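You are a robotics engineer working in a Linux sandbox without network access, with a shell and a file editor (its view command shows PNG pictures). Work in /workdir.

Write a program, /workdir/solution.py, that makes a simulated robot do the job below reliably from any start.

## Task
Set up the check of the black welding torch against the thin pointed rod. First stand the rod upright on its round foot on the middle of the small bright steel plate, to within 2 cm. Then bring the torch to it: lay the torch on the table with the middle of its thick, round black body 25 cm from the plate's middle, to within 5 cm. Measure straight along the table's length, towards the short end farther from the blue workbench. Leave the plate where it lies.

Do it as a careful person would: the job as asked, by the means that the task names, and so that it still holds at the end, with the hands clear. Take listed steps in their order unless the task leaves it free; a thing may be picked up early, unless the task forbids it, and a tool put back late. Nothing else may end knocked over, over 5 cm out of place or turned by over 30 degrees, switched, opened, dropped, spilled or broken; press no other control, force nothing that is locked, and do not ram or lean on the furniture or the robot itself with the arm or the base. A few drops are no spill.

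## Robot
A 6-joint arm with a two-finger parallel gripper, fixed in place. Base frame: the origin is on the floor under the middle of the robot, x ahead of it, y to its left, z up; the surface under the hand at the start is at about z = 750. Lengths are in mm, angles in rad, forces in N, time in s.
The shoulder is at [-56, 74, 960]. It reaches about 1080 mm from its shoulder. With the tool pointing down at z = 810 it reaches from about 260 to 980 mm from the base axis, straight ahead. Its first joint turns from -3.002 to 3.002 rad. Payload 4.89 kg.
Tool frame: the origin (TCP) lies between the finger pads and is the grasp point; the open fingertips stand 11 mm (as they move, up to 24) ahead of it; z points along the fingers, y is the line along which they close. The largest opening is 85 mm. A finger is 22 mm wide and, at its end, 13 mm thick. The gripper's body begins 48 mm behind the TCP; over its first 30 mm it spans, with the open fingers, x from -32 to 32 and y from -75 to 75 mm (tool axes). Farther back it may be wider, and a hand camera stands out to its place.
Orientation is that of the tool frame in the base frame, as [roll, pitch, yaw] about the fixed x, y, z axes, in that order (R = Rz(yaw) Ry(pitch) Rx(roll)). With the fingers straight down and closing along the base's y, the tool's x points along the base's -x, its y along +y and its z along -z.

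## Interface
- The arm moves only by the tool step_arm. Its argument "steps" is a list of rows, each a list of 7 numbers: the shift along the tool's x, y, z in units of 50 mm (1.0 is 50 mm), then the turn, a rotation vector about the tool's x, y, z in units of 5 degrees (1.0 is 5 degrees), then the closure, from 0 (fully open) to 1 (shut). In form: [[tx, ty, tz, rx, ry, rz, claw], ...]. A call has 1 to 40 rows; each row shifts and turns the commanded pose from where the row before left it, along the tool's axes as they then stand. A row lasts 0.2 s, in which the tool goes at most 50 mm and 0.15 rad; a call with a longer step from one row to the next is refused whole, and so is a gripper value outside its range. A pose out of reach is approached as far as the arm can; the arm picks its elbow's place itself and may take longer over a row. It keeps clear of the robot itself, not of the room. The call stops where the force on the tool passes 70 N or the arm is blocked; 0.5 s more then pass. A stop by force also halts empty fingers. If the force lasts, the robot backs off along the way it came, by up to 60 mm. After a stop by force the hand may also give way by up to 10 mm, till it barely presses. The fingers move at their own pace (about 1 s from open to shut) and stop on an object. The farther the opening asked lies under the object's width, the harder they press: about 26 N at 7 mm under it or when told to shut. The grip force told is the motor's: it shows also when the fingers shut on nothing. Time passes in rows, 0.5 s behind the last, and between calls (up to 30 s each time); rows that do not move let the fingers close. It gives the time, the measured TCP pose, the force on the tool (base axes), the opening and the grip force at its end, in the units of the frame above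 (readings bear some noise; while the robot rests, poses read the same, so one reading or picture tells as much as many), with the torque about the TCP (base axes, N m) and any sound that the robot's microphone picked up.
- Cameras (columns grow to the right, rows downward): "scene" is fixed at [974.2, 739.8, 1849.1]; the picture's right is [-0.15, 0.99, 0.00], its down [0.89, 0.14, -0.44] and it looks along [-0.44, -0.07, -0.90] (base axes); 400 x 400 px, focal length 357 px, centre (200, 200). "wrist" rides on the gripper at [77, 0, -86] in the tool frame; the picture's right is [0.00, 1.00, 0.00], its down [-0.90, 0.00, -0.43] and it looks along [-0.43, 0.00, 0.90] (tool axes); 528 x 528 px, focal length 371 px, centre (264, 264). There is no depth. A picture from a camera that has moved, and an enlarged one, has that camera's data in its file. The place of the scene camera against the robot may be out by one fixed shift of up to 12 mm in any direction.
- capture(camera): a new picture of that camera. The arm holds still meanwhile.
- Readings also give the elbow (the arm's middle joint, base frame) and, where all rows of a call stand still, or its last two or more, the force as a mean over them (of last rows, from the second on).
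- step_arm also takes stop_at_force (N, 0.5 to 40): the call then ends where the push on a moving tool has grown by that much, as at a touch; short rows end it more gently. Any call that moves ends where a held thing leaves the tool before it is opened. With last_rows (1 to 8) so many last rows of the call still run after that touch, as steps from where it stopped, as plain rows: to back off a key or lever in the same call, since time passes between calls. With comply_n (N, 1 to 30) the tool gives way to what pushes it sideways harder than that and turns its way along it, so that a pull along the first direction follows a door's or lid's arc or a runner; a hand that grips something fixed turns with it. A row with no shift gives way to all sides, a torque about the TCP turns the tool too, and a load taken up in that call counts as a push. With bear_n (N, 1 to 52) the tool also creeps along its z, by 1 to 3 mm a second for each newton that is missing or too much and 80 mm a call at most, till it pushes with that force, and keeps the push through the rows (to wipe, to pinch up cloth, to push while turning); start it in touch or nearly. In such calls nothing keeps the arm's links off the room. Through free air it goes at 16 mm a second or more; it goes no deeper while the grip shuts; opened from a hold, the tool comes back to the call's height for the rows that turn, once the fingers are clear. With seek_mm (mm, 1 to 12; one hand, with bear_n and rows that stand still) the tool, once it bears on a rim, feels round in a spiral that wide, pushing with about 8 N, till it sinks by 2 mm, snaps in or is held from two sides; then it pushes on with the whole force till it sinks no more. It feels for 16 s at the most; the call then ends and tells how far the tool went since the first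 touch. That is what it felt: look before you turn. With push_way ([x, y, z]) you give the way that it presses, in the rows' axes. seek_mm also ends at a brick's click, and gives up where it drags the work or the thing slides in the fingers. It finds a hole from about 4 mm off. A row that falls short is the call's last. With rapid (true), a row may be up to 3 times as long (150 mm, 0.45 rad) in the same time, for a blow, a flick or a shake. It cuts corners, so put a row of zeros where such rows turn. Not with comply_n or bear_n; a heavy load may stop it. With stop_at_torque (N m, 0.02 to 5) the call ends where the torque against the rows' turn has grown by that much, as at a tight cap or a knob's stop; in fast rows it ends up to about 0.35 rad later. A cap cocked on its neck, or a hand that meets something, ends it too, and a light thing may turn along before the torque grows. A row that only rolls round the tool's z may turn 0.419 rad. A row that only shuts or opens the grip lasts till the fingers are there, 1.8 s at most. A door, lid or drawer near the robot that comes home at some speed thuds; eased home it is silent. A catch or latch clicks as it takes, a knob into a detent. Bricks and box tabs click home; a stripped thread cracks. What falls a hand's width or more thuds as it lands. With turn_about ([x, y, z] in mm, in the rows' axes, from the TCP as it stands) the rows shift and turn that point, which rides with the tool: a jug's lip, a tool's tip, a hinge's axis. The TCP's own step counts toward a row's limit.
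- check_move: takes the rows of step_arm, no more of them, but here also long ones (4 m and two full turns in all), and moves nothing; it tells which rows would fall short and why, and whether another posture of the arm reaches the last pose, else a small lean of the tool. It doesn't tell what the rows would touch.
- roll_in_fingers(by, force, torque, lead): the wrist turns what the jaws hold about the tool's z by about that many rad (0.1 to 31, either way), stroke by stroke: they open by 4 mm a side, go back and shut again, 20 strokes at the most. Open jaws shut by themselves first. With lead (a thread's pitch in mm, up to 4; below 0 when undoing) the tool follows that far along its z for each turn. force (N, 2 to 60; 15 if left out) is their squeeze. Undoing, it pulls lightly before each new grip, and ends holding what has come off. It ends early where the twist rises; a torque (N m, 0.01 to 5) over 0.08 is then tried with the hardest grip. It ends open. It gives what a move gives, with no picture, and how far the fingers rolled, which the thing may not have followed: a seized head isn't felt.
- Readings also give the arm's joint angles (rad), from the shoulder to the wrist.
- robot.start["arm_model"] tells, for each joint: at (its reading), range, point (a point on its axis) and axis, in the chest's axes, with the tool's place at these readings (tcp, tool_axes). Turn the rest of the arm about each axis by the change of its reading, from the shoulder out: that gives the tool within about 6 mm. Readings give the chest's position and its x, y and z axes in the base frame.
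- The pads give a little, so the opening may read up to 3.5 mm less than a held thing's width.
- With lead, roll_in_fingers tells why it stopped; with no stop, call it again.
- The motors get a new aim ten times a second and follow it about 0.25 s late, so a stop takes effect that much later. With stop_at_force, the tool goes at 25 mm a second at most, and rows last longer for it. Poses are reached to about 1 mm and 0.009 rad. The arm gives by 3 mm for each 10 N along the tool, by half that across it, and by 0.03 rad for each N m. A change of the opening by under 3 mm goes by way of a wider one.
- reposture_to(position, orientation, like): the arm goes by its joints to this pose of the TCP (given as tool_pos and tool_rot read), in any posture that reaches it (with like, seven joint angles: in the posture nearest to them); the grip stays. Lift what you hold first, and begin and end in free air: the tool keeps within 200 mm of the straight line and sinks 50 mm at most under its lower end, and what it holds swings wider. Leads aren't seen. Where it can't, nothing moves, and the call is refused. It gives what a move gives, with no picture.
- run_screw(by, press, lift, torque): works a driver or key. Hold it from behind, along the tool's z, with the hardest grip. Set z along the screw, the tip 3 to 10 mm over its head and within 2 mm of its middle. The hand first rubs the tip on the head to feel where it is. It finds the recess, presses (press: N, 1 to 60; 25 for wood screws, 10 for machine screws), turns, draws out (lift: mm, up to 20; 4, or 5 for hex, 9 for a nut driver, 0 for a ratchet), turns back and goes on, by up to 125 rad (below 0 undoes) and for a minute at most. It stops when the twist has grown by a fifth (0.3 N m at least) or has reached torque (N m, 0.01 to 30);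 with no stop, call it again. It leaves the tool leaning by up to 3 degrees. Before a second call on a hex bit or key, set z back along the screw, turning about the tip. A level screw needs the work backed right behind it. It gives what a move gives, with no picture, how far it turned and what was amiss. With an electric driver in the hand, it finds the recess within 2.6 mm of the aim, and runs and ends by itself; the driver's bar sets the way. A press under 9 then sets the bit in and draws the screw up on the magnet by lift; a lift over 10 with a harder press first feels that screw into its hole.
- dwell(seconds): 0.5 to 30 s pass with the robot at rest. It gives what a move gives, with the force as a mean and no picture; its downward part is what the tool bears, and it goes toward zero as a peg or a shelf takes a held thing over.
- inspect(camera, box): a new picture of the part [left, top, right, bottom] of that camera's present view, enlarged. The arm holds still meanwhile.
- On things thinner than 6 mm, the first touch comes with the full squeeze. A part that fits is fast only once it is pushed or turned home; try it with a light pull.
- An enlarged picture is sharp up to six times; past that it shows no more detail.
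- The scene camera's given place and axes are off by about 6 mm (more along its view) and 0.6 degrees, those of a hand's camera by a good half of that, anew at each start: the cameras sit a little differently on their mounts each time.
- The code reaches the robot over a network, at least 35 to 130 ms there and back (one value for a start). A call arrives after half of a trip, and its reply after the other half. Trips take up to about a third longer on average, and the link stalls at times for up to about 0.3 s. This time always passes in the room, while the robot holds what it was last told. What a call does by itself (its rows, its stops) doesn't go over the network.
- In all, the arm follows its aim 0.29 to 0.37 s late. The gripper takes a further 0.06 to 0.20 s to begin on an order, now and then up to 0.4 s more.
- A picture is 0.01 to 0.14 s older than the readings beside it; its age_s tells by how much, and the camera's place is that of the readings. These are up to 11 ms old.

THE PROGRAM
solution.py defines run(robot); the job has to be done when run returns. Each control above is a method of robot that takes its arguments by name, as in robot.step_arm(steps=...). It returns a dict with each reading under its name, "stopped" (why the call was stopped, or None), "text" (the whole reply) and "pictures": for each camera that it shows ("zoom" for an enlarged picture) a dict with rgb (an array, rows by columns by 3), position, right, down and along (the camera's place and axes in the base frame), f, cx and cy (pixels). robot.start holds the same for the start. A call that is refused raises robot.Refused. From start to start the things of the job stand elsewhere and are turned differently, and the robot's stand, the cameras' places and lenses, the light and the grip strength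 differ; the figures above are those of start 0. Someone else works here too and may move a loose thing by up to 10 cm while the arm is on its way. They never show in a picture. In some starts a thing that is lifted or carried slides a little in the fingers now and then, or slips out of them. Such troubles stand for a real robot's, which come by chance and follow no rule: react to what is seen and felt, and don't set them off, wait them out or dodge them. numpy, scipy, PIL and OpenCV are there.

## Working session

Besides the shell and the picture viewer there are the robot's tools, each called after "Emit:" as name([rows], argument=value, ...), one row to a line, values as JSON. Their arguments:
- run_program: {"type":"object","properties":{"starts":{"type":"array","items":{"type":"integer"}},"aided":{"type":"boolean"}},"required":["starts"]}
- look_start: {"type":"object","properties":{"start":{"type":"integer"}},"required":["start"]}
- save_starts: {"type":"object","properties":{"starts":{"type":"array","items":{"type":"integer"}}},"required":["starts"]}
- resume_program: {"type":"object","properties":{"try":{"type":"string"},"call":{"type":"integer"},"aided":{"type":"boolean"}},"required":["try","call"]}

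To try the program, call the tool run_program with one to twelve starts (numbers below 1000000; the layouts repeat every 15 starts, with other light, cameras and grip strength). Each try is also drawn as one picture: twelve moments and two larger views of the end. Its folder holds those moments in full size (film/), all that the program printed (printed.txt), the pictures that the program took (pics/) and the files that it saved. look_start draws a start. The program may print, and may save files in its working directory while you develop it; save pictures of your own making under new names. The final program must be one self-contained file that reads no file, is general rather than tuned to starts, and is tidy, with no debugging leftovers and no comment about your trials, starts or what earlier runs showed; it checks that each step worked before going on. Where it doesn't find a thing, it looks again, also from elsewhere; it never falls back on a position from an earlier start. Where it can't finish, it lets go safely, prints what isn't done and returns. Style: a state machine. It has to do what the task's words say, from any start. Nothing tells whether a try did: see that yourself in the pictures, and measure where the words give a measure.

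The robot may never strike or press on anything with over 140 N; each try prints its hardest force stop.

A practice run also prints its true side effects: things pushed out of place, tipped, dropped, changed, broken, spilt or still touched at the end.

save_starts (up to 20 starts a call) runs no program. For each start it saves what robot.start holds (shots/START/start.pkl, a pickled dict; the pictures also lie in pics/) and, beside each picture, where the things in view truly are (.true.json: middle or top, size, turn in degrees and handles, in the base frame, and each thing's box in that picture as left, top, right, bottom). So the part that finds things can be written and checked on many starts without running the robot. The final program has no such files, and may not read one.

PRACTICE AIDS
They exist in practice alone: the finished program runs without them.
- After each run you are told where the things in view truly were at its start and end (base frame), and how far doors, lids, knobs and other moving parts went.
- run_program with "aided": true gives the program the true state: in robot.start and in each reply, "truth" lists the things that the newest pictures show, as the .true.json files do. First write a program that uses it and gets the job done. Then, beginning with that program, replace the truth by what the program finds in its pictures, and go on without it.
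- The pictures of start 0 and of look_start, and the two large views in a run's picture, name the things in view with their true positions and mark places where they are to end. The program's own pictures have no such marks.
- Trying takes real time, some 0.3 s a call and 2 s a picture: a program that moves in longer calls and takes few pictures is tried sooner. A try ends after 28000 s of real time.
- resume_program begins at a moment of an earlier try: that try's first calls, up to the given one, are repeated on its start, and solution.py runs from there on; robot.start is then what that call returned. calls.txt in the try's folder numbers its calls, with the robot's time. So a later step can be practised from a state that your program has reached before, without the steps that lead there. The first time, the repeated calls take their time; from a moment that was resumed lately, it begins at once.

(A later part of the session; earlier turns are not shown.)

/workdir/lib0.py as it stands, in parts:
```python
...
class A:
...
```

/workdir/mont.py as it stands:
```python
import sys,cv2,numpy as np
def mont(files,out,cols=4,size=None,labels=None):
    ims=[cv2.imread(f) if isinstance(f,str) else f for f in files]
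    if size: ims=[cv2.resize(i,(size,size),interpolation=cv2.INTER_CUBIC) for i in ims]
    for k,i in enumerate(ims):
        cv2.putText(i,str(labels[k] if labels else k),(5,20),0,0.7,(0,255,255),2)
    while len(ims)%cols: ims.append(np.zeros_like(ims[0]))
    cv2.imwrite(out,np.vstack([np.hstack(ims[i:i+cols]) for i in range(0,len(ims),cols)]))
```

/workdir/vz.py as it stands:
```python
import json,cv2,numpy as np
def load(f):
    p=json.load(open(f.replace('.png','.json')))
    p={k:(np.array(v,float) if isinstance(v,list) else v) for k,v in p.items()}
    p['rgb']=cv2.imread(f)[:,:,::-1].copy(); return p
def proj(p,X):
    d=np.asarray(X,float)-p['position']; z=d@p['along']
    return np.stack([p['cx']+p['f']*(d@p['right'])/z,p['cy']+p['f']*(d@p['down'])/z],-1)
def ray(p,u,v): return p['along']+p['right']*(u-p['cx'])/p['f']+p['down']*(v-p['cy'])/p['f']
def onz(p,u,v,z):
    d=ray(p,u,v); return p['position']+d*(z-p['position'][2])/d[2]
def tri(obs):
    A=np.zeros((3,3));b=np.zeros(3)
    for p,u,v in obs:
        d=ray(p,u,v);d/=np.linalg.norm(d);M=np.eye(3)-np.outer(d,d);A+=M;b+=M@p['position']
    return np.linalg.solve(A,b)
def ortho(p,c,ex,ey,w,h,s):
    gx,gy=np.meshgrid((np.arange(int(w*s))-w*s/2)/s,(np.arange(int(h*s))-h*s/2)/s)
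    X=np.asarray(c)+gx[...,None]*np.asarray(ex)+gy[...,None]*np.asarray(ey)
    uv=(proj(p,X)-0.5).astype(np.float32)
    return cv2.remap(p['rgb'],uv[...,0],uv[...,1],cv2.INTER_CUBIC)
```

```bash
cd /workdir; cat runs/009_start0/printed.txt | cut -c1-170 | sed 's/ q \[.*//' | head -66; python3 -c "
from mont import *
import glob
f=sorted(glob.glob('runs/009_start0/pics/*.png'))
f=[x for x in f if '000_' not in x and 'scene' not in x];print(f)
mont(f,'v/a.png',4,450)"
```

```text
go [ 450  450 1050] err [-0.3 -0.1  0. ] 0.001 F [-0.1, -0.6, -0.7] [0.0, 0.04, 0.0] op 85.3 0.0
go [ 550  500 1050] err [ 0.   0.9 -0.8] 0.005 F [0.1, 0.0, 0.5] [0.03, 0.01, -0.03] op 85.3 0.0
go [614. 602. 963.] err [ 0.9 -0.6  1.2] 0.006 F [0.4, 0.8, 0.1] [-0.03, -0.02, -0.03] op 85.3 0.0
go [677. 576. 855.] err [-0.1  1.2  0.7] 0.0056 F [0.6, 0.2, -0.3] [0.02, 0.0, 0.01] op 59.2 0.1
go [693. 569. 780.] err [-0.7 -0.8 -0.1] 0.0025 F [-0.4, 0.5, -0.5] [-0.04, 0.01, 0.01] op 59.2 0.1
go [693. 569. 780.] err [ 0.2  0.6 -0.2] 0.0025 F [-0.4, -1.0, 1.6] [0.04, -0.02, 0.01] op 59.2 0.0
dwell [-0.08, -0.11, 0.02] [0.01, 0.02, -0.02] 59.2 0.1 [693.1, 569.6, 779.8] [-3.14, -0.611, -0.395]
grip 35.2 25.7 [-2.9, -0.8, 0.9] [-0.02, -0.02, -0.12]
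dwell [-2.47, -1.52, 0.78] [-0.01, -0.04, -0.09] 35.2 25.4 [692.3, 569.4, 780.3] [3.138, -0.614, -0.4]
go [693. 569. 795.] err [ 2.8 -1.4 -4.1] 0.0115 F [2.6, -1.8, -6.5] [0.04, 0.21, -0.11] op 35.2 26.0
dwell [2.2, -2.5, -6.4] [0.02, 0.19, -0.12] 35.2 25.3 [695.7, 567.7, 791.0] [3.137, -0.6, -0.395]
     welding torch [700.0, 603.0, 803.0] 24.0 85 [726.0, 879.0]
     gas nozzle [557.0, 684.0, 803.0] 24.0 85 [790.0, 816.0]
go [693. 569. 810.] err [-1.5  1.3  1.7] 0.0017 F [1.6, 0.2, -9.1] [0.01, 0.28, -0.04] op 35.2 25.8
dwell [1.76, -0.98, -9.55] [0.05, 0.19, 0.03] 35.2 25.4 [691.5, 570.5, 812.0] [-3.14, -0.613, -0.396]
     welding torch [698.0, 605.0, 828.0] 24.0 76 [739.0, 917.0]
     gas nozzle [558.0, 684.0, 861.0] 24.0 76 [845.0, 877.0]
go [693. 569. 830.] err [-0.7  0.4  0. ] 0.0056 F [-0.2, 0.4, -12.9] [0.26, 0.67, 0.0] op 35.2 25.9
dwell [0.11, 0.19, -12.67] [0.29, 0.69, 0.02] 35.2 26.0 [692.3, 569.4, 829.9] [-3.138, -0.615, -0.396]
     welding torch [699.0, 604.0, 846.0] 24.0 75 [755.0, 938.0]
     gas nozzle [559.0, 683.0, 882.0] 24.0 75 [866.0, 898.0]
go [693. 569. 860.] err [-0.4 -0.4  0.8] 0.0056 F [0.9, -0.2, -13.2] [0.28, 0.71, 0.01] op 35.2 26.1
dwell [0.0, -0.14, -12.82] [0.24, 0.7, -0.02] 35.2 25.9 [692.5, 568.7, 860.8] [-3.138, -0.615, -0.396]
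     welding torch [699.0, 603.0, 877.0] 24.0 75 [785.0, 968.0]
     gas nozzle [560.0, 682.0, 912.0] 24.0 75 [896.0, 929.0]
dwell [-0.19, 0.22, -12.68] [0.28, 0.7, 0.05] 35.2 25.3 [692.5, 568.7, 860.8] [-3.138, -0.615, -0.396]
     welding torch [699.0, 603.0, 877.0] 24.0 75 [785.0, 968.0]
     gas nozzle [560.0, 682.0, 912.0] 24.0 75 [896.0, 929.0]
go [693. 569. 830.] err [0.2 0.2 1.3] 0.005 F [0.2, -0.2, -13.0] [0.23, 0.69, 0.02] op 35.2 26.3
dwell [0.02, 0.13, -12.75] [0.26, 0.71, 0.06] 35.2 26.0 [693.2, 569.3, 831.2] [3.136, -0.611, -0.391]
go [693. 569. 810.] err [-1.  -0.2  1.9] 0.018 F [-0.3, 0.8, -6.4] [0.01, 0.04, 0.01] op 35.2 25.9
dwell [-0.97, 0.27, -6.17] [-0.02, -0.02, 0.01] 35.2 25.5 [691.7, 568.9, 811.5] [-3.136, -0.63, -0.398]
go [693. 569. 795.] err [-0.3  1.8 -0.1] 0.0083 F [-4.3, 0.6, -3.8] [-0.03, -0.03, -0.02] op 35.2 26.0
dwell [-4.42, 1.34, -4.69] [-0.02, -0.03, 0.0] 35.2 26.1 [692.7, 570.8, 794.9] [-3.14, -0.613, -0.405]
go [693. 569. 785.] err [-2.1  1.3  7.1] 0.0103 F [-10.6, 2.5, 7.1] [-0.03, -0.2, -0.11] op 35.2 25.6
dwell [-10.22, 2.24, 6.36] [-0.05, -0.16, -0.07] 35.2 25.7 [690.9, 570.4, 792.1] [-3.137, -0.618, -0.394]
go [693. 569. 780.] err [ 1.  -0.1  0.4] 0.0059 F [-6.7, 5.2, 5.0] [-0.09, -0.15, 0.04] op 35.2 25.9
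dwell [-5.93, 4.85, 5.47] [-0.05, -0.11, 0.03] 35.2 26.1 [694.0, 568.9, 780.4] [3.14, -0.611, -0.389]
     welding torch [697.0, 605.0, 789.0] 26.0 92 [709.0, 868.0]
     gas nozzle [556.0, 684.0, 761.0] 26.0 92 [748.0, 773.0]
grip 60.3 0.1 [-0.3, 0.2, -0.1] [-0.03, -0.01, 0.01]
dwell [-0.03, 0.06, 0.07] [0.02, -0.01, -0.02] 60.3 0.1 [694.3, 567.8, 781.6] [-3.138, -0.625, -0.386]
     welding torch [696.0, 605.0, 789.0] 27.0 92 [709.0, 868.0]
     gas nozzle [554.0, 682.0, 761.0] 27.0 92 [748.0, 773.0]
go [677. 576. 905.] err [  5.7  -2.4 -11.1] 0.0477 F [0.8, -1.5, 0.2] [0.0, -0.03, -0.03] op 60.3 0.0
go [577. 618. 926.] err [ 1.4 -0.8 -0.7] 0.0049 F [-0.1, 0.7, -0.8] [-0.02, 0.0, -0.01] op 60.3 0.0
go [667. 580. 847.] err [-0.7  0.4 -0.6] 0.007 F [0.2, -0.1, -0.8] [-0.02, 0.01, 0.0] op 60.3 0.1
go [690. 570. 780.] err [0.9 0.5 2.6] 0.0066 F [-0.3, -0.7, 0.0] [-0.01, -0.03, 0.02] op 60.3 0.0
go [690. 570. 780.] err [ 0.   0.4 -0.4] 0.0088 F [-0.4, 0.6, 0.2] [0.02, -0.05, -0.01] op 60.3 0.1
dwell [-0.08, 0.09, -0.02] [0.02, -0.01, 0.01] 60.3 0.1 [690.2, 570.6, 779.7] [3.14, -0.967, -0.4]
grip 34.5 25.7 [-1.1, -1.1, 0.5] [-0.03, 0.02, -0.02]
dwell [-0.63, -0.96, 0.15] [0.02, -0.02, 0.0] 34.5 26.4 [690.1, 570.5, 778.8] [-3.141, -0.969, -0.396]
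go [690. 570. 795.] err [-0.4 -0.   1.4] 0.005 F [0.1, 0.5, -12.8] [0.24, 0.73, 0.0] op 34.5 25.7
dwell [0.01, 0.02, -12.81] [0.31, 0.73, -0.02] 34.5 26.1 [689.8, 570.3, 796.2] [3.138, -0.956, -0.391]
     welding torch [697.0, 605.0, 807.0] 26.0 89 [736.0, 879.0]
     gas nozzle [553.0, 683.0, 791.0] 26.0 89 [779.0, 803.0]
go [690. 570. 810.] err [ 0.3  0.2 -0.9] 0.0057 F [0.3, 0.4, -12.9] [0.29, 0.71, 0.01] op 34.5 25.4
dwell [-0.27, 0.11, -12.78] [0.26, 0.72, -0.04] 34.5 26.1 [690.5, 570.3, 809.1] [-3.137, -0.96, -0.405]
     welding torch [698.0, 604.0, 820.0] 25.0 89 [748.0, 892.0]
     gas nozzle [555.0, 684.0, 804.0] 25.0 89 [792.0, 816.0]
go [690. 570. 830.] err [-0.9 -0.9 -0.8] 0.0047 F [0.4, -0.6, -12.4] [0.27, 0.76, 0.0] op 34.5 25.9
dwell [0.08, -0.08, -12.75] [0.27, 0.74, 0.0] 34.5 25.7 [689.3, 569.4, 829.2] [3.135, -0.96, -0.388]
     welding torch [696.0, 604.0, 840.0] 26.0 89 [769.0, 911.0]
     gas nozzle [553.0, 682.0, 824.0] 26.0 89 [812.0, 836.0]
go [690. 570. 860.] err [-0.7  0.2  0.7] 0.0042 F [1.0, -0.1, -12.6] [0.26, 0.75, 0.02] op 34.5 26.0
dwell [0.05, -0.21, -12.8] [0.28, 0.74, 0.02] 34.5 26.9 [689.6, 570.5, 860.7] [-3.141, -0.962, -0.395]
['runs/009_start0/pics/005_wrist.png', 'runs/009_start0/pics/012_wrist.png', 'runs/009_start0/pics/028_wrist.png', 'runs/009_start0/pics/029_zoom.png', 'runs/009_start0/pics/052_wrist.png', 'runs/009_start0/pics/059_wrist.png', 'runs/009_start0/pics/075_wrist.png', 'runs/009_start0/pics/076_zoom.png']
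```

View /workdir/v/a.png

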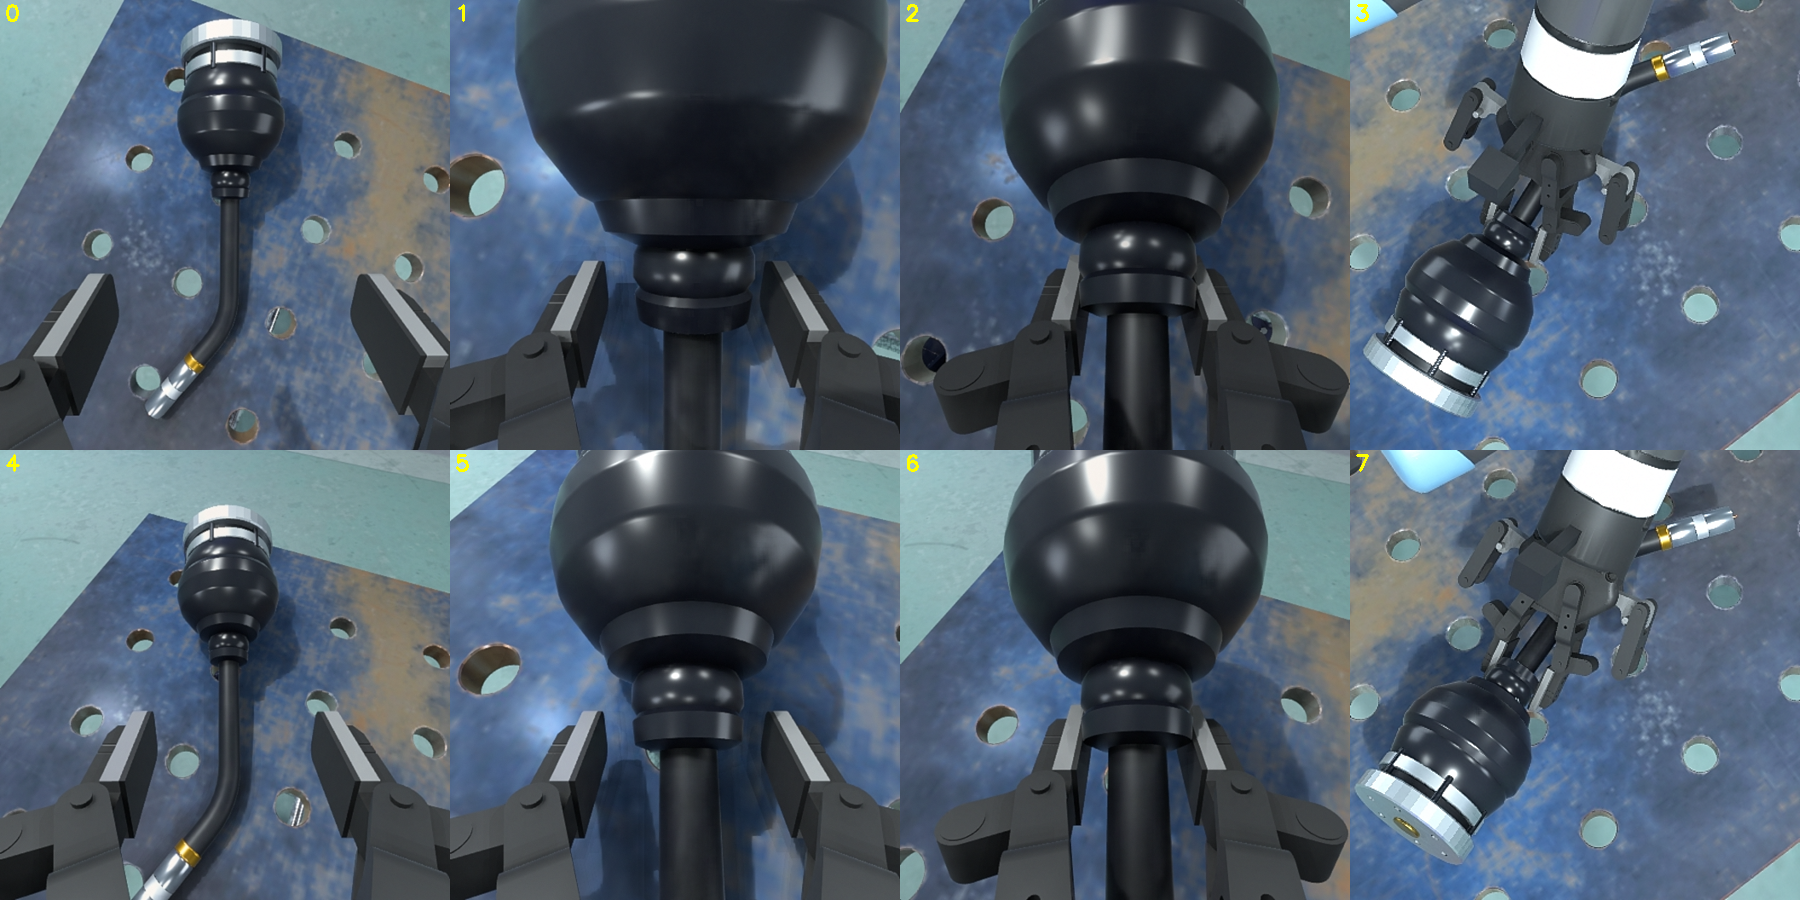

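```bash
cd /workdir; cat > fit0.py <<'E'
from vz import *
import sys
P=[load(f) for f in ['runs/008_start0/pics/003_wrist.png','runs/008_start0/pics/006_wrist.png','runs/009_start0/pics/005_wrist.png','runs/009_start0/pics/012_wrist.png','runs/003_start0/pics/007_wrist.png','runs/003_start0/pics/009_wrist.png','runs/003_start0/pics/011_wrist.png','runs/009_start0/pics/052_wrist.png']]
# hand-picked points: collar end centre (where the neck enters), etc.
def draw(p,o,h,pitch,prof,neck,S=2):
    im=cv2.resize(p['rgb'],None,fx=S,fy=S,interpolation=cv2.INTER_CUBIC)
    im=np.clip(255*(im/255.)**0.7,0,255).astype(np.uint8)
    u=np.array([np.cos(h)*np.cos(pitch),np.sin(h)*np.cos(pitch),np.sin(pitch)]); v=np.array([-np.sin(h),np.cos(h),0]); w=np.cross(u,v)
    t=np.linspace(0,2*np.pi,60)[:,None]
    for s,r in prof:
        X=o+u*s+r*(np.cos(t)*v+np.sin(t)*w)
        cv2.polylines(im,[np.round(proj(p,X)*S*16-8).astype(np.int32)],True,(0,255,0),1,cv2.LINE_AA,4)
    for (a,b,c),r in neck:
        X=o+a*np.array([np.cos(h),np.sin(h),0])+b*v+[0,0,c]
        d=(X-p['position'])@p['along']
        if d>20: cv2.circle(im,tuple(np.round(proj(p,X)*S*16-8).astype(int)),int(r*p['f']/d*S*16),(255,255,0),1,cv2.LINE_AA,4)
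    return im
if __name__=='__main__':
    prof=[(0,17.5),(-9,17.5),(-24,15),(-24,26),(-33,29),(-55,45),(-68,49),(-82,48),(-112,43),(-134,48),(-150,48)]
    neck=[((20,0,-4.7),8.5),((50,0,-11.7),8.5),((85,0,-19),8.5),((110,-6,-20),8.5),((143,-33,-19),10),((163,-50,-18),10),((178,-64,-17),10)]
    ims=[draw(p,np.array([690.,570.,778.]),np.radians(157.3),np.radians(-13),prof,neck)[:,:,::-1] for p in P]
    ims=[cv2.resize(i,(660,660),interpolation=cv2.INTER_AREA) for i in ims[:6]]
    cv2.imwrite('v/a.png',np.vstack([np.hstack(ims[:3]),np.hstack(ims[3:6])]))
E
python3 fit0.py
```

```text
(no output)
```

View /workdir/v/a.png

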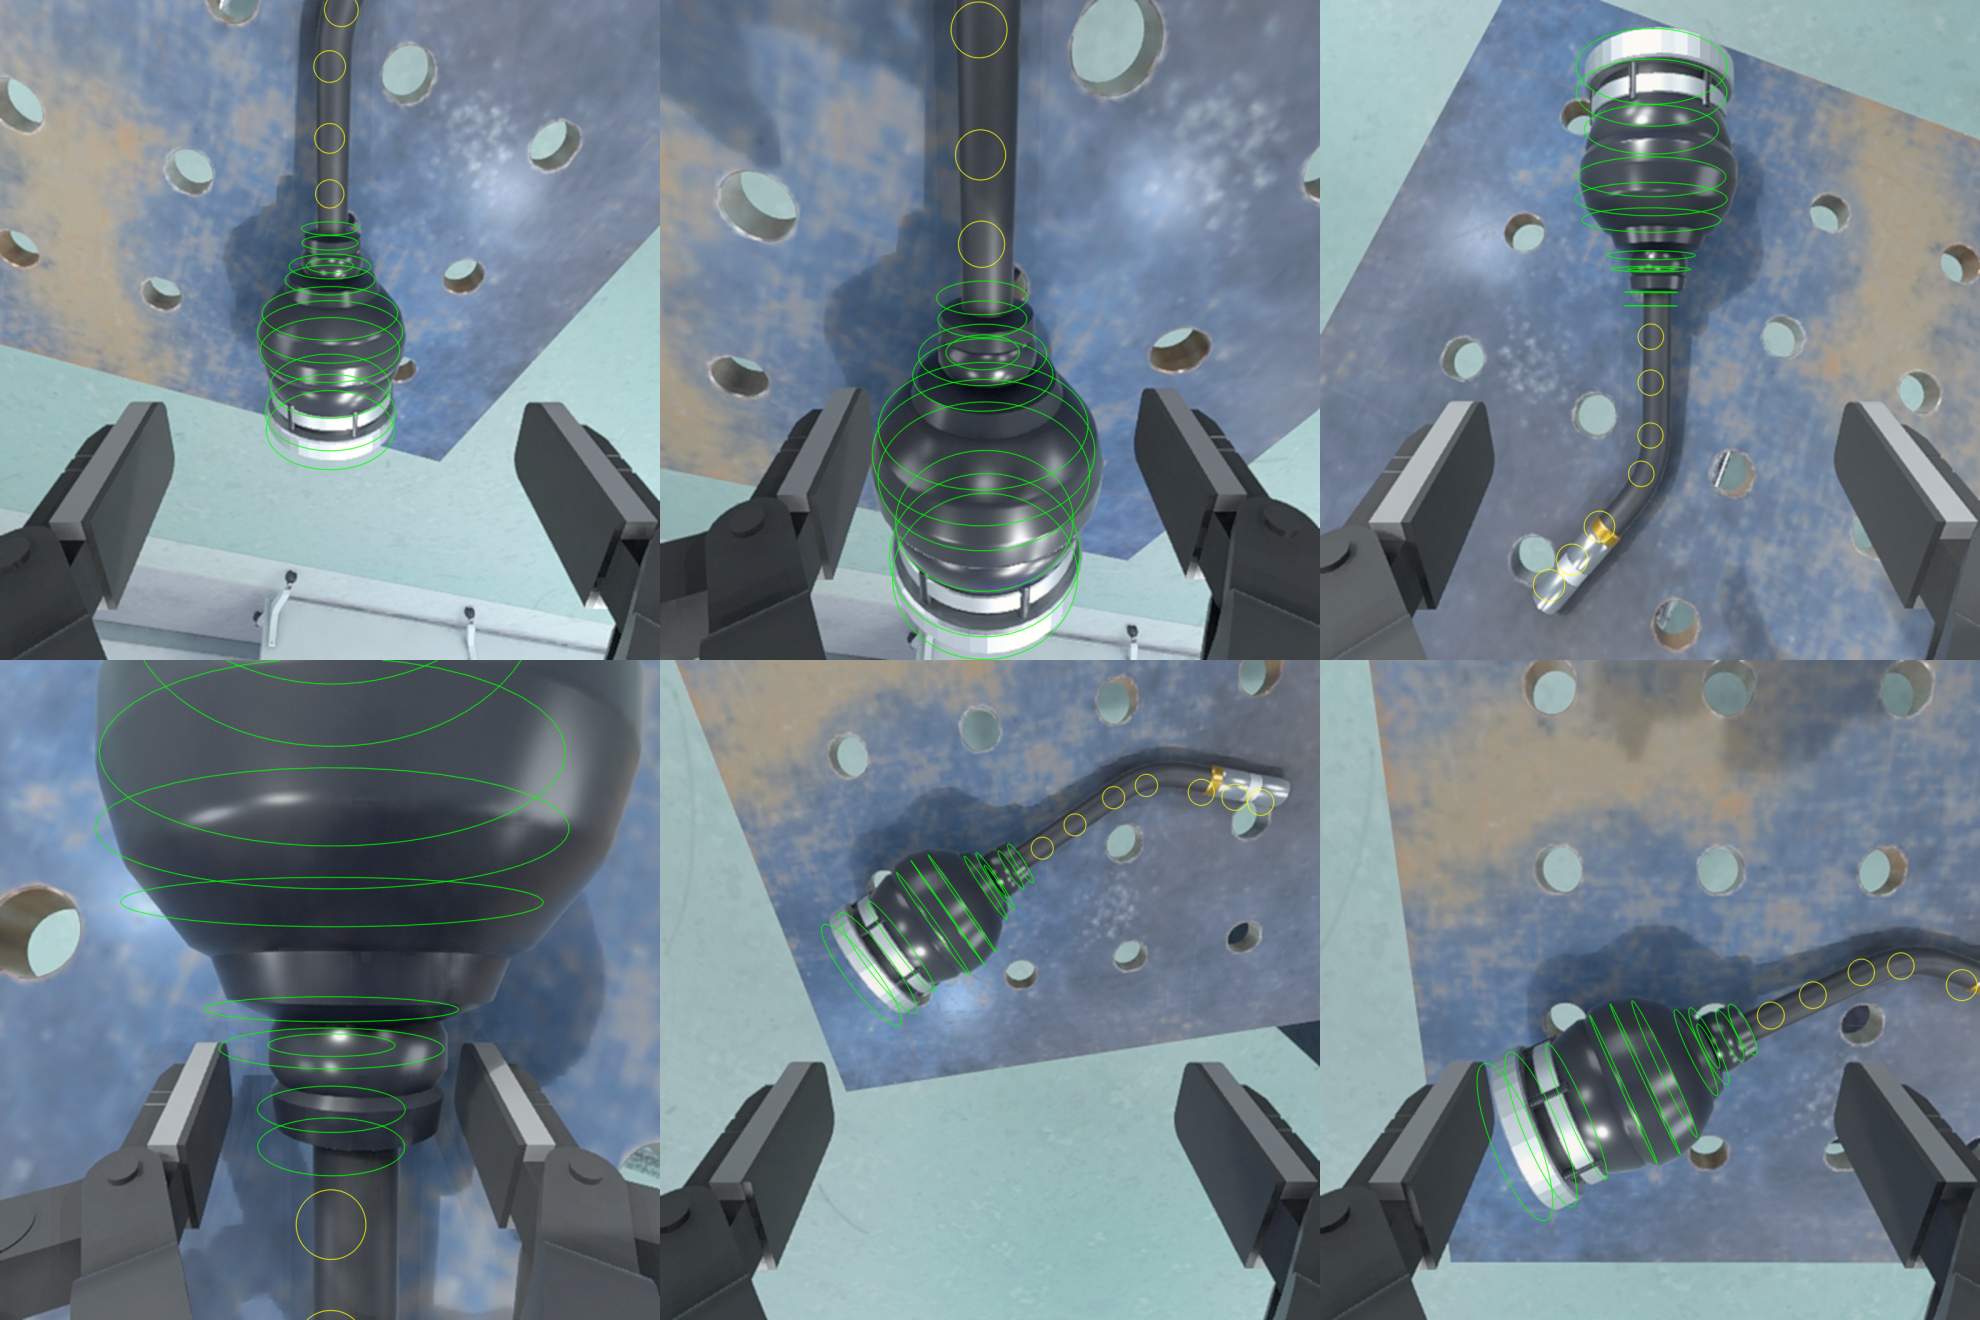

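```bash
cd /workdir; cat > cal0.py <<'E'
from vz import *
from scipy.spatial.transform import Rotation as Rot
from scipy.optimize import least_squares
import time
def axes(p): return np.stack([p['right'],p['down'],p['along']],1)
def corrected(p,e):
    q=dict(p); A=axes(p); q['position']=p['position']+A@e[:3]; B=A@Rot.from_rotvec(e[3:6]).as_matrix()
    q['right'],q['down'],q['along']=B.T; return q
def onzv(p,uv,z):
    d=np.c_[(uv-[p['cx'],p['cy']])/p['f'],np.ones(len(uv))]@axes(p).T
    return p['position']+d*((z-p['position'][2])/d[:,2:])
C=np.array([283,707.]);yaw=np.radians(-45);ex=np.array([np.cos(yaw),np.sin(yaw),0]);ey=np.array([-ex[1],ex[0],0]);S=0.6
gx,gy=np.meshgrid(np.arange(-570,570,1/S),np.arange(-370,370,1/S))
def texture(p,wrist,z=750):
    X=np.r_[C,z]+gx[...,None]*ex+gy[...,None]*ey
    dep=(X-p['position'])@p['along']
    uv=(proj(p,X)-0.5).astype(np.float32)
    H,W=p['rgb'].shape[:2]
    ok=(dep>50)&(uv[...,0]>2)&(uv[...,0]<W-3)&(uv[...,1]>2)&(uv[...,1]<(H*0.57 if wrist else H-3))
    im=cv2.remap(cv2.GaussianBlur(p['rgb'].astype(np.float32),(0,0),0.7),uv[...,0],uv[...,1],cv2.INTER_LINEAR)
    L=np.log(im+8)
    floor=cv2.dilate((L[...,1]-0.35*L[...,0]-0.65*L[...,2]>0.04).astype(np.uint8),np.ones((1,1)))
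    t=L[...,0]
    b=cv2.GaussianBlur(t,(0,0),1.0)-cv2.GaussianBlur(t,(0,0),3.5)
    b=b/np.sqrt(cv2.GaussianBlur(b*b,(0,0),3)+1e-4)
    return b*ok,ok,X
def matches(Ta,Tb,h=16,m=14):
    a,oa,X=Ta;b,ob,_=Tb;out=[]
    for y in range(h+m,a.shape[0]-h-m,20):
        for x in range(h+m,a.shape[1]-h-m,20):
            if not(oa[y-h:y+h,x-h:x+h].all() and ob[y-h:y+h,x-h:x+h].all()): continue
            r=cv2.matchTemplate(b[y-h-m:y+h+m,x-h-m:x+h+m],a[y-h:y+h,x-h:x+h],cv2.TM_CCOEFF_NORMED)
            _,s,_,(i,j)=cv2.minMaxLoc(r)
            if s<0.55 or not(0<i<2*m and 0<j<2*m): continue
            di=0.5*(r[j,i-1]-r[j,i+1])/(r[j,i-1]-2*s+r[j,i+1]);dj=0.5*(r[j-1,i]-r[j+1,i])/(r[j-1,i]-2*s+r[j+1,i])
            out.append((X[y,x],X[y,x]+ex*(i+di-m)/S+ey*(j+dj-m)/S,s))
    return out
if __name__=='__main__':
    F=['runs/003_start0/pics/000_wrist.png','runs/008_start0/pics/003_wrist.png','runs/009_start0/pics/005_wrist.png','runs/003_start0/pics/007_wrist.png','runs/003_start0/pics/009_wrist.png','runs/003_start0/pics/011_wrist.png','runs/009_start0/pics/052_wrist.png','runs/003_start0/pics/015_wrist.png','runs/003_start0/pics/018_wrist.png','runs/003_start0/pics/001_zoom.png','runs/003_start0/pics/002_zoom.png','runs/003_start0/pics/003_zoom.png','runs/003_start0/pics/000_scene.png']
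    P=[load(f) for f in F];Wr=['wrist' in f for f in F]
    t0=time.time();T=[texture(p,w) for p,w in zip(P,Wr)]
    cv2.imwrite('v/a.png',np.vstack([np.hstack([128+50*T[i][0] for i in r]) for r in ((0,2,3),(4,7,11),(9,10,12))]))
    M=[]
    for i in range(len(P)):
        for j in range(i+1,len(P)):
            if not Wr[i]: continue
            m=matches(T[i],T[j])
            if len(m)>2: M.append((i,j,proj(P[i],[a[0] for a in m]),proj(P[j],[a[1] for a in m]))); print(i,j,len(m),np.round(np.median([a[1]-a[0] for a in m],0),1),end='; ')
    def res(x):
        Q=[corrected(p,x[:6] if w else x[6:12]) for p,w in zip(P,Wr)]
        return np.concatenate([(onzv(Q[i],a,750+x[12])-onzv(Q[j],b,750+x[12]))[:,:2].ravel() for i,j,a,b in M]+[x/np.array([3]*3+[.005]*3+[10]*3+[.01]*3+[10])])
    r=least_squares(res,np.zeros(13),loss='cauchy',x_scale=[1,1,1,.002,.002,.002]*2+[1])
    print(np.round(r.x,4),np.median(abs(r.fun)),np.percentile(abs(r.fun),90),time.time()-t0)
    np.save('cal0.npy',r.x)
E
python3 cal0.py
```

```text
0 10 4 [2.8 0.6 0. ]; 0 11 46 [ 3.  -0.2  0. ]; 0 12 60 [ 2.9 -0.3  0. ]; 1 2 30 [ 5.8 -8.4  0. ]; 1 3 33 [-1.8 -5.2  0. ]; 1 4 24 [-1.3 -4.   0. ]; 1 5 21 [-1.7 -4.2  0. ]; 1 6 29 [ 6.  -8.8  0. ]; 1 8 13 [ -4.3 -11.    0. ]; 1 9 30 [ 8.6 -1.7  0. ]; 1 12 39 [ 8.7 -1.6  0. ]; 2 3 22 [-7.7  3.   0. ]; 2 4 14 [-6.9  4.5  0. ]; 2 5 13 [-7.2  4.4  0. ]; 2 6 22 [-0.5 -0.   0. ]; 2 8 7 [-10.9  -4.1   0. ]; 2 9 12 [2.8 6.2 0. ]; 2 12 21 [3.1 6.7 0. ]; 3 4 21 [0.5 1.  0. ]; 3 5 14 [0.3 0.9 0. ]; 3 6 13 [ 7.3 -3.6  0. ]; 3 8 22 [-1.8 -5.9  0. ]; 3 9 35 [10.3  3.7  0. ]; 3 12 49 [10.4  3.9  0. ]; 4 5 21 [-0.3 -0.1  0. ]; 4 6 12 [ 6.5 -4.8  0. ]; 4 9 16 [10.3  2.1  0. ]; 4 12 32 [10.4  2.2  0. ]; 5 6 10 [ 7.1 -4.7  0. ]; 5 9 13 [10.5  2.2  0. ]; 5 12 15 [10.6  2.4  0.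 ]; 6 8 6 [-11.2  -4.1   0. ]; 6 9 10 [3.1 6.1 0. ]; 6 12 18 [3.3 7.  0. ]; 7 12 159 [-8.9 14.5  0. ]; 8 9 12 [12.4  9.6  0. ]; 8 12 30 [10.8 10.3  0. ]; [-5.17090e+00  2.57190e+00  7.59680e+00 -4.00000e-04  7.90000e-03
 -1.30000e-03 -6.50680e+00  2.22730e+00  1.85854e+01  3.40000e-03
  1.90000e-03 -1.50000e-03 -3.45700e-01] 0.22669429984568978 0.923671614710861 3.860323905944824[ WARN:0@2.530] global loadsave.cpp:1063 imwrite_ Unsupported depth image for selected encoder is fallbacked to CV_8U.
```

View /workdir/v/a.png

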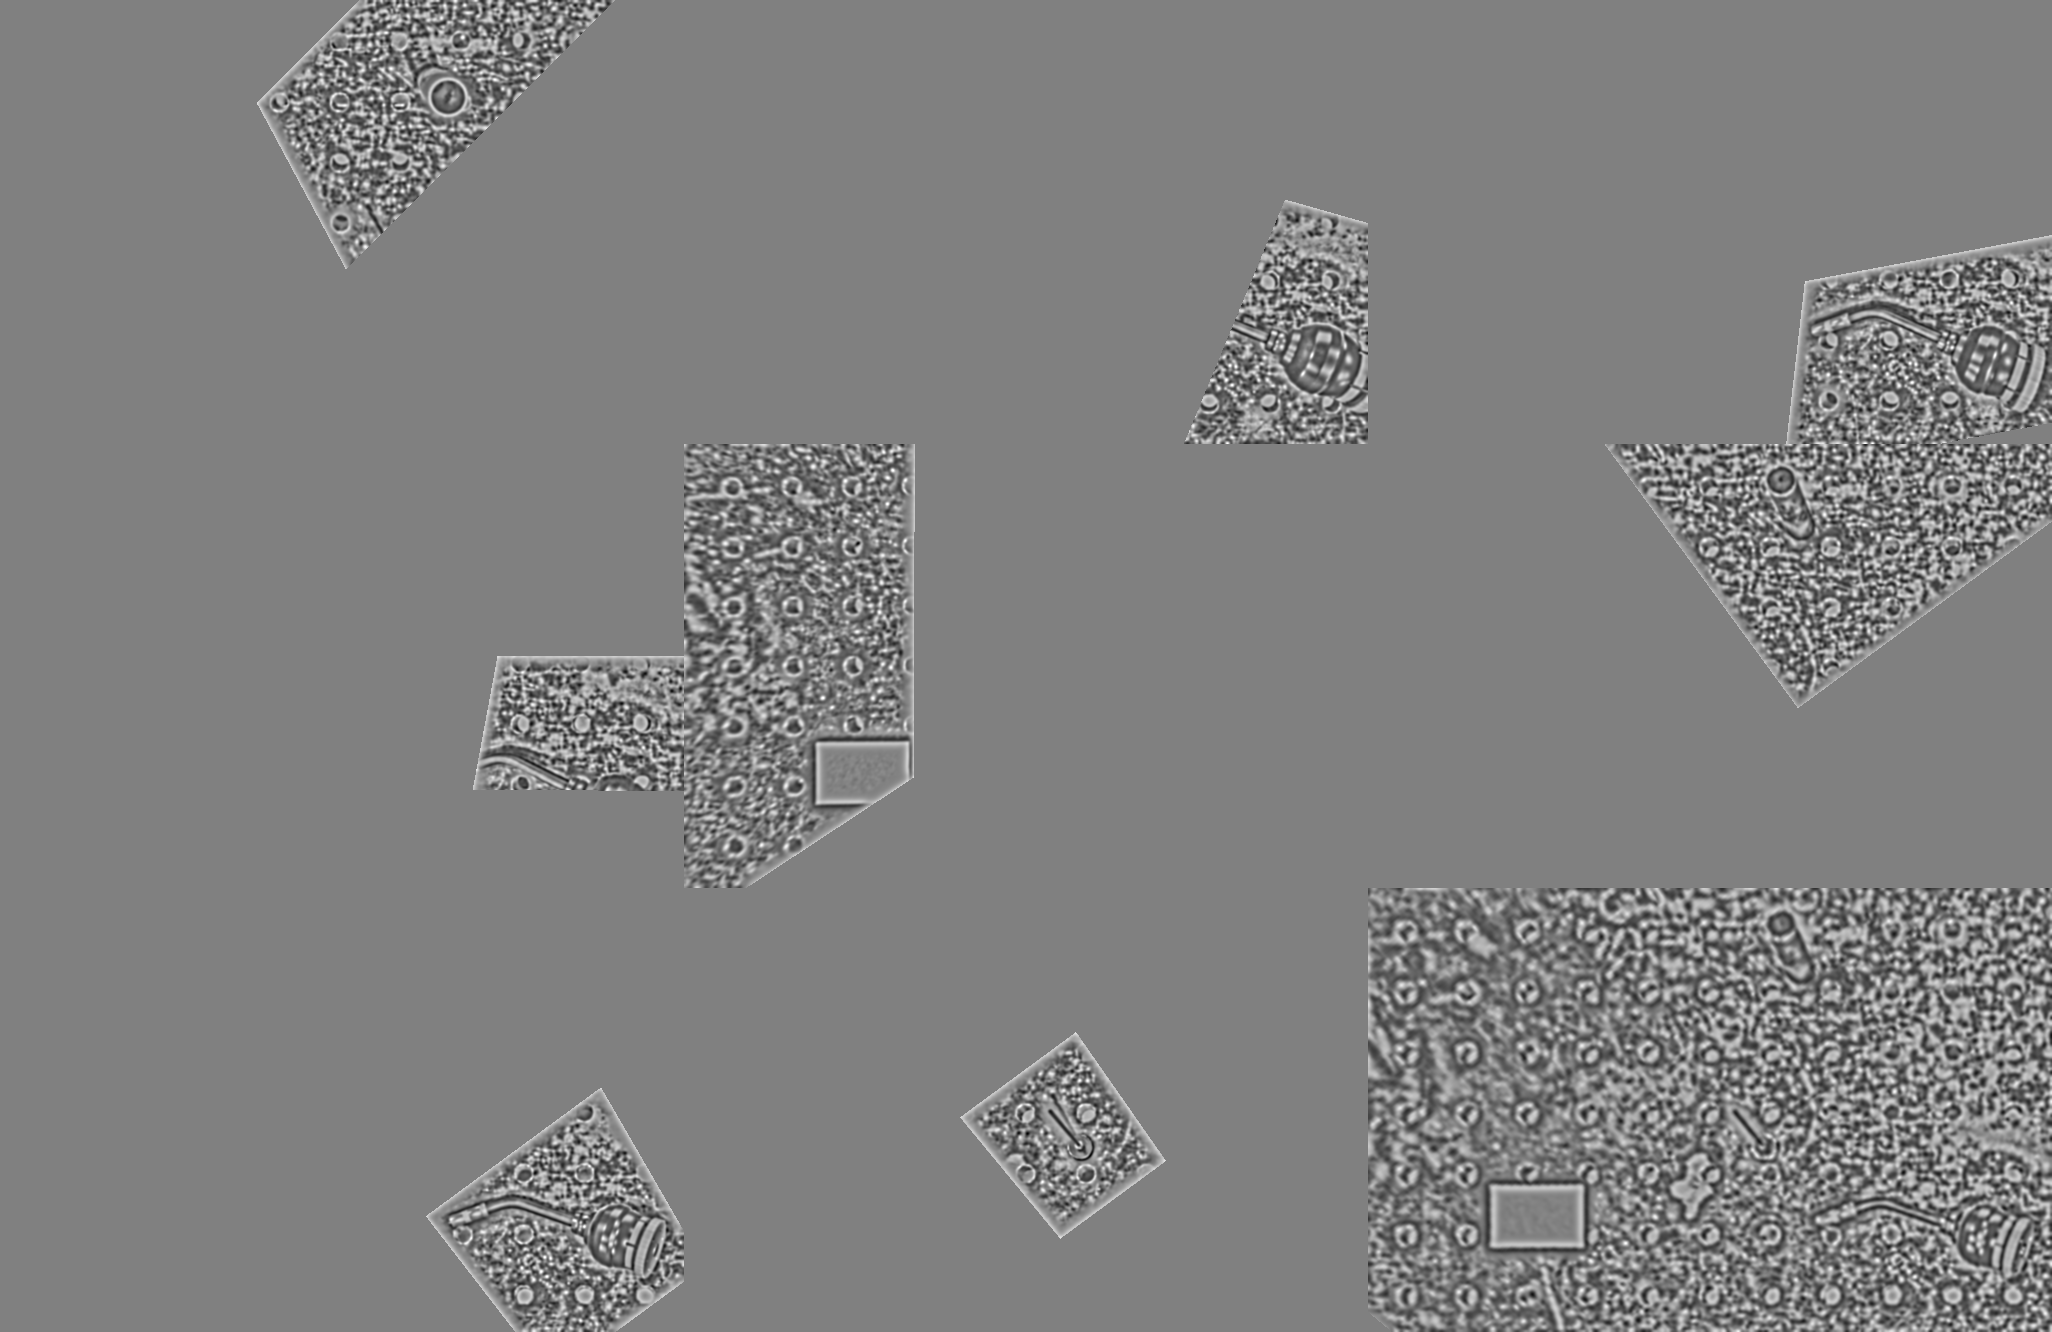

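```bash
cd /workdir; cat > fit1.py <<'E'
from cal0 import *
x=np.load('cal0.npy')
F=['runs/008_start0/pics/003_wrist.png','runs/009_start0/pics/005_wrist.png','runs/003_start0/pics/007_wrist.png','runs/003_start0/pics/009_wrist.png','runs/003_start0/pics/011_wrist.png','runs/003_start0/pics/001_zoom.png']
P=[corrected(load(f),x[:6] if 'wrist' in f else x[6:12]) for f in F]
h=np.radians(157.3);pitch=np.radians(-13);o=np.array([692.,570,782])
u=np.array([np.cos(h)*np.cos(pitch),np.sin(h)*np.cos(pitch),np.sin(pitch)])
ims=[]
for p in P[2:]:
    d=p['position']-o; v=np.cross(u,d); v/=np.linalg.norm(v); print(np.round(v,2),np.round(d@u),np.round(np.linalg.norm(d)))
    S=4
    im=ortho(p,o+u*20,u,v,380,130,S).copy()
    im=np.clip(255*(im/255.)**0.7,0,255).astype(np.uint8)
    for k in range(-170,211,10):
        X=int((k+170)*S); cv2.line(im,(X,0),(X,12),(255,255,0),1); cv2.putText(im,str(k),(X-12,25),0,.35,(255,255,0))
        cv2.line(im,(X,65*S-4),(X,65*S+4),(255,0,0),1)
    for k in range(-60,61,10):
        X=int((k+65)*S); cv2.line(im,(0,X),(12,X),(255,255,0),1); cv2.putText(im,str(k),(14,X+4),0,.4,(255,255,0))
    ims.append(im)
cv2.imwrite('v/a.png',np.vstack(ims)[:,:,::-1])
E
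python3 fit1.py
```

```text
[0.34 0.92 0.19] -68.0 364.0
[0.27 0.88 0.4 ] -77.0 286.0
[0.03 0.56 0.83] -19.0 279.0
[ 0.43  0.87 -0.25] -424.0 1097.0
```

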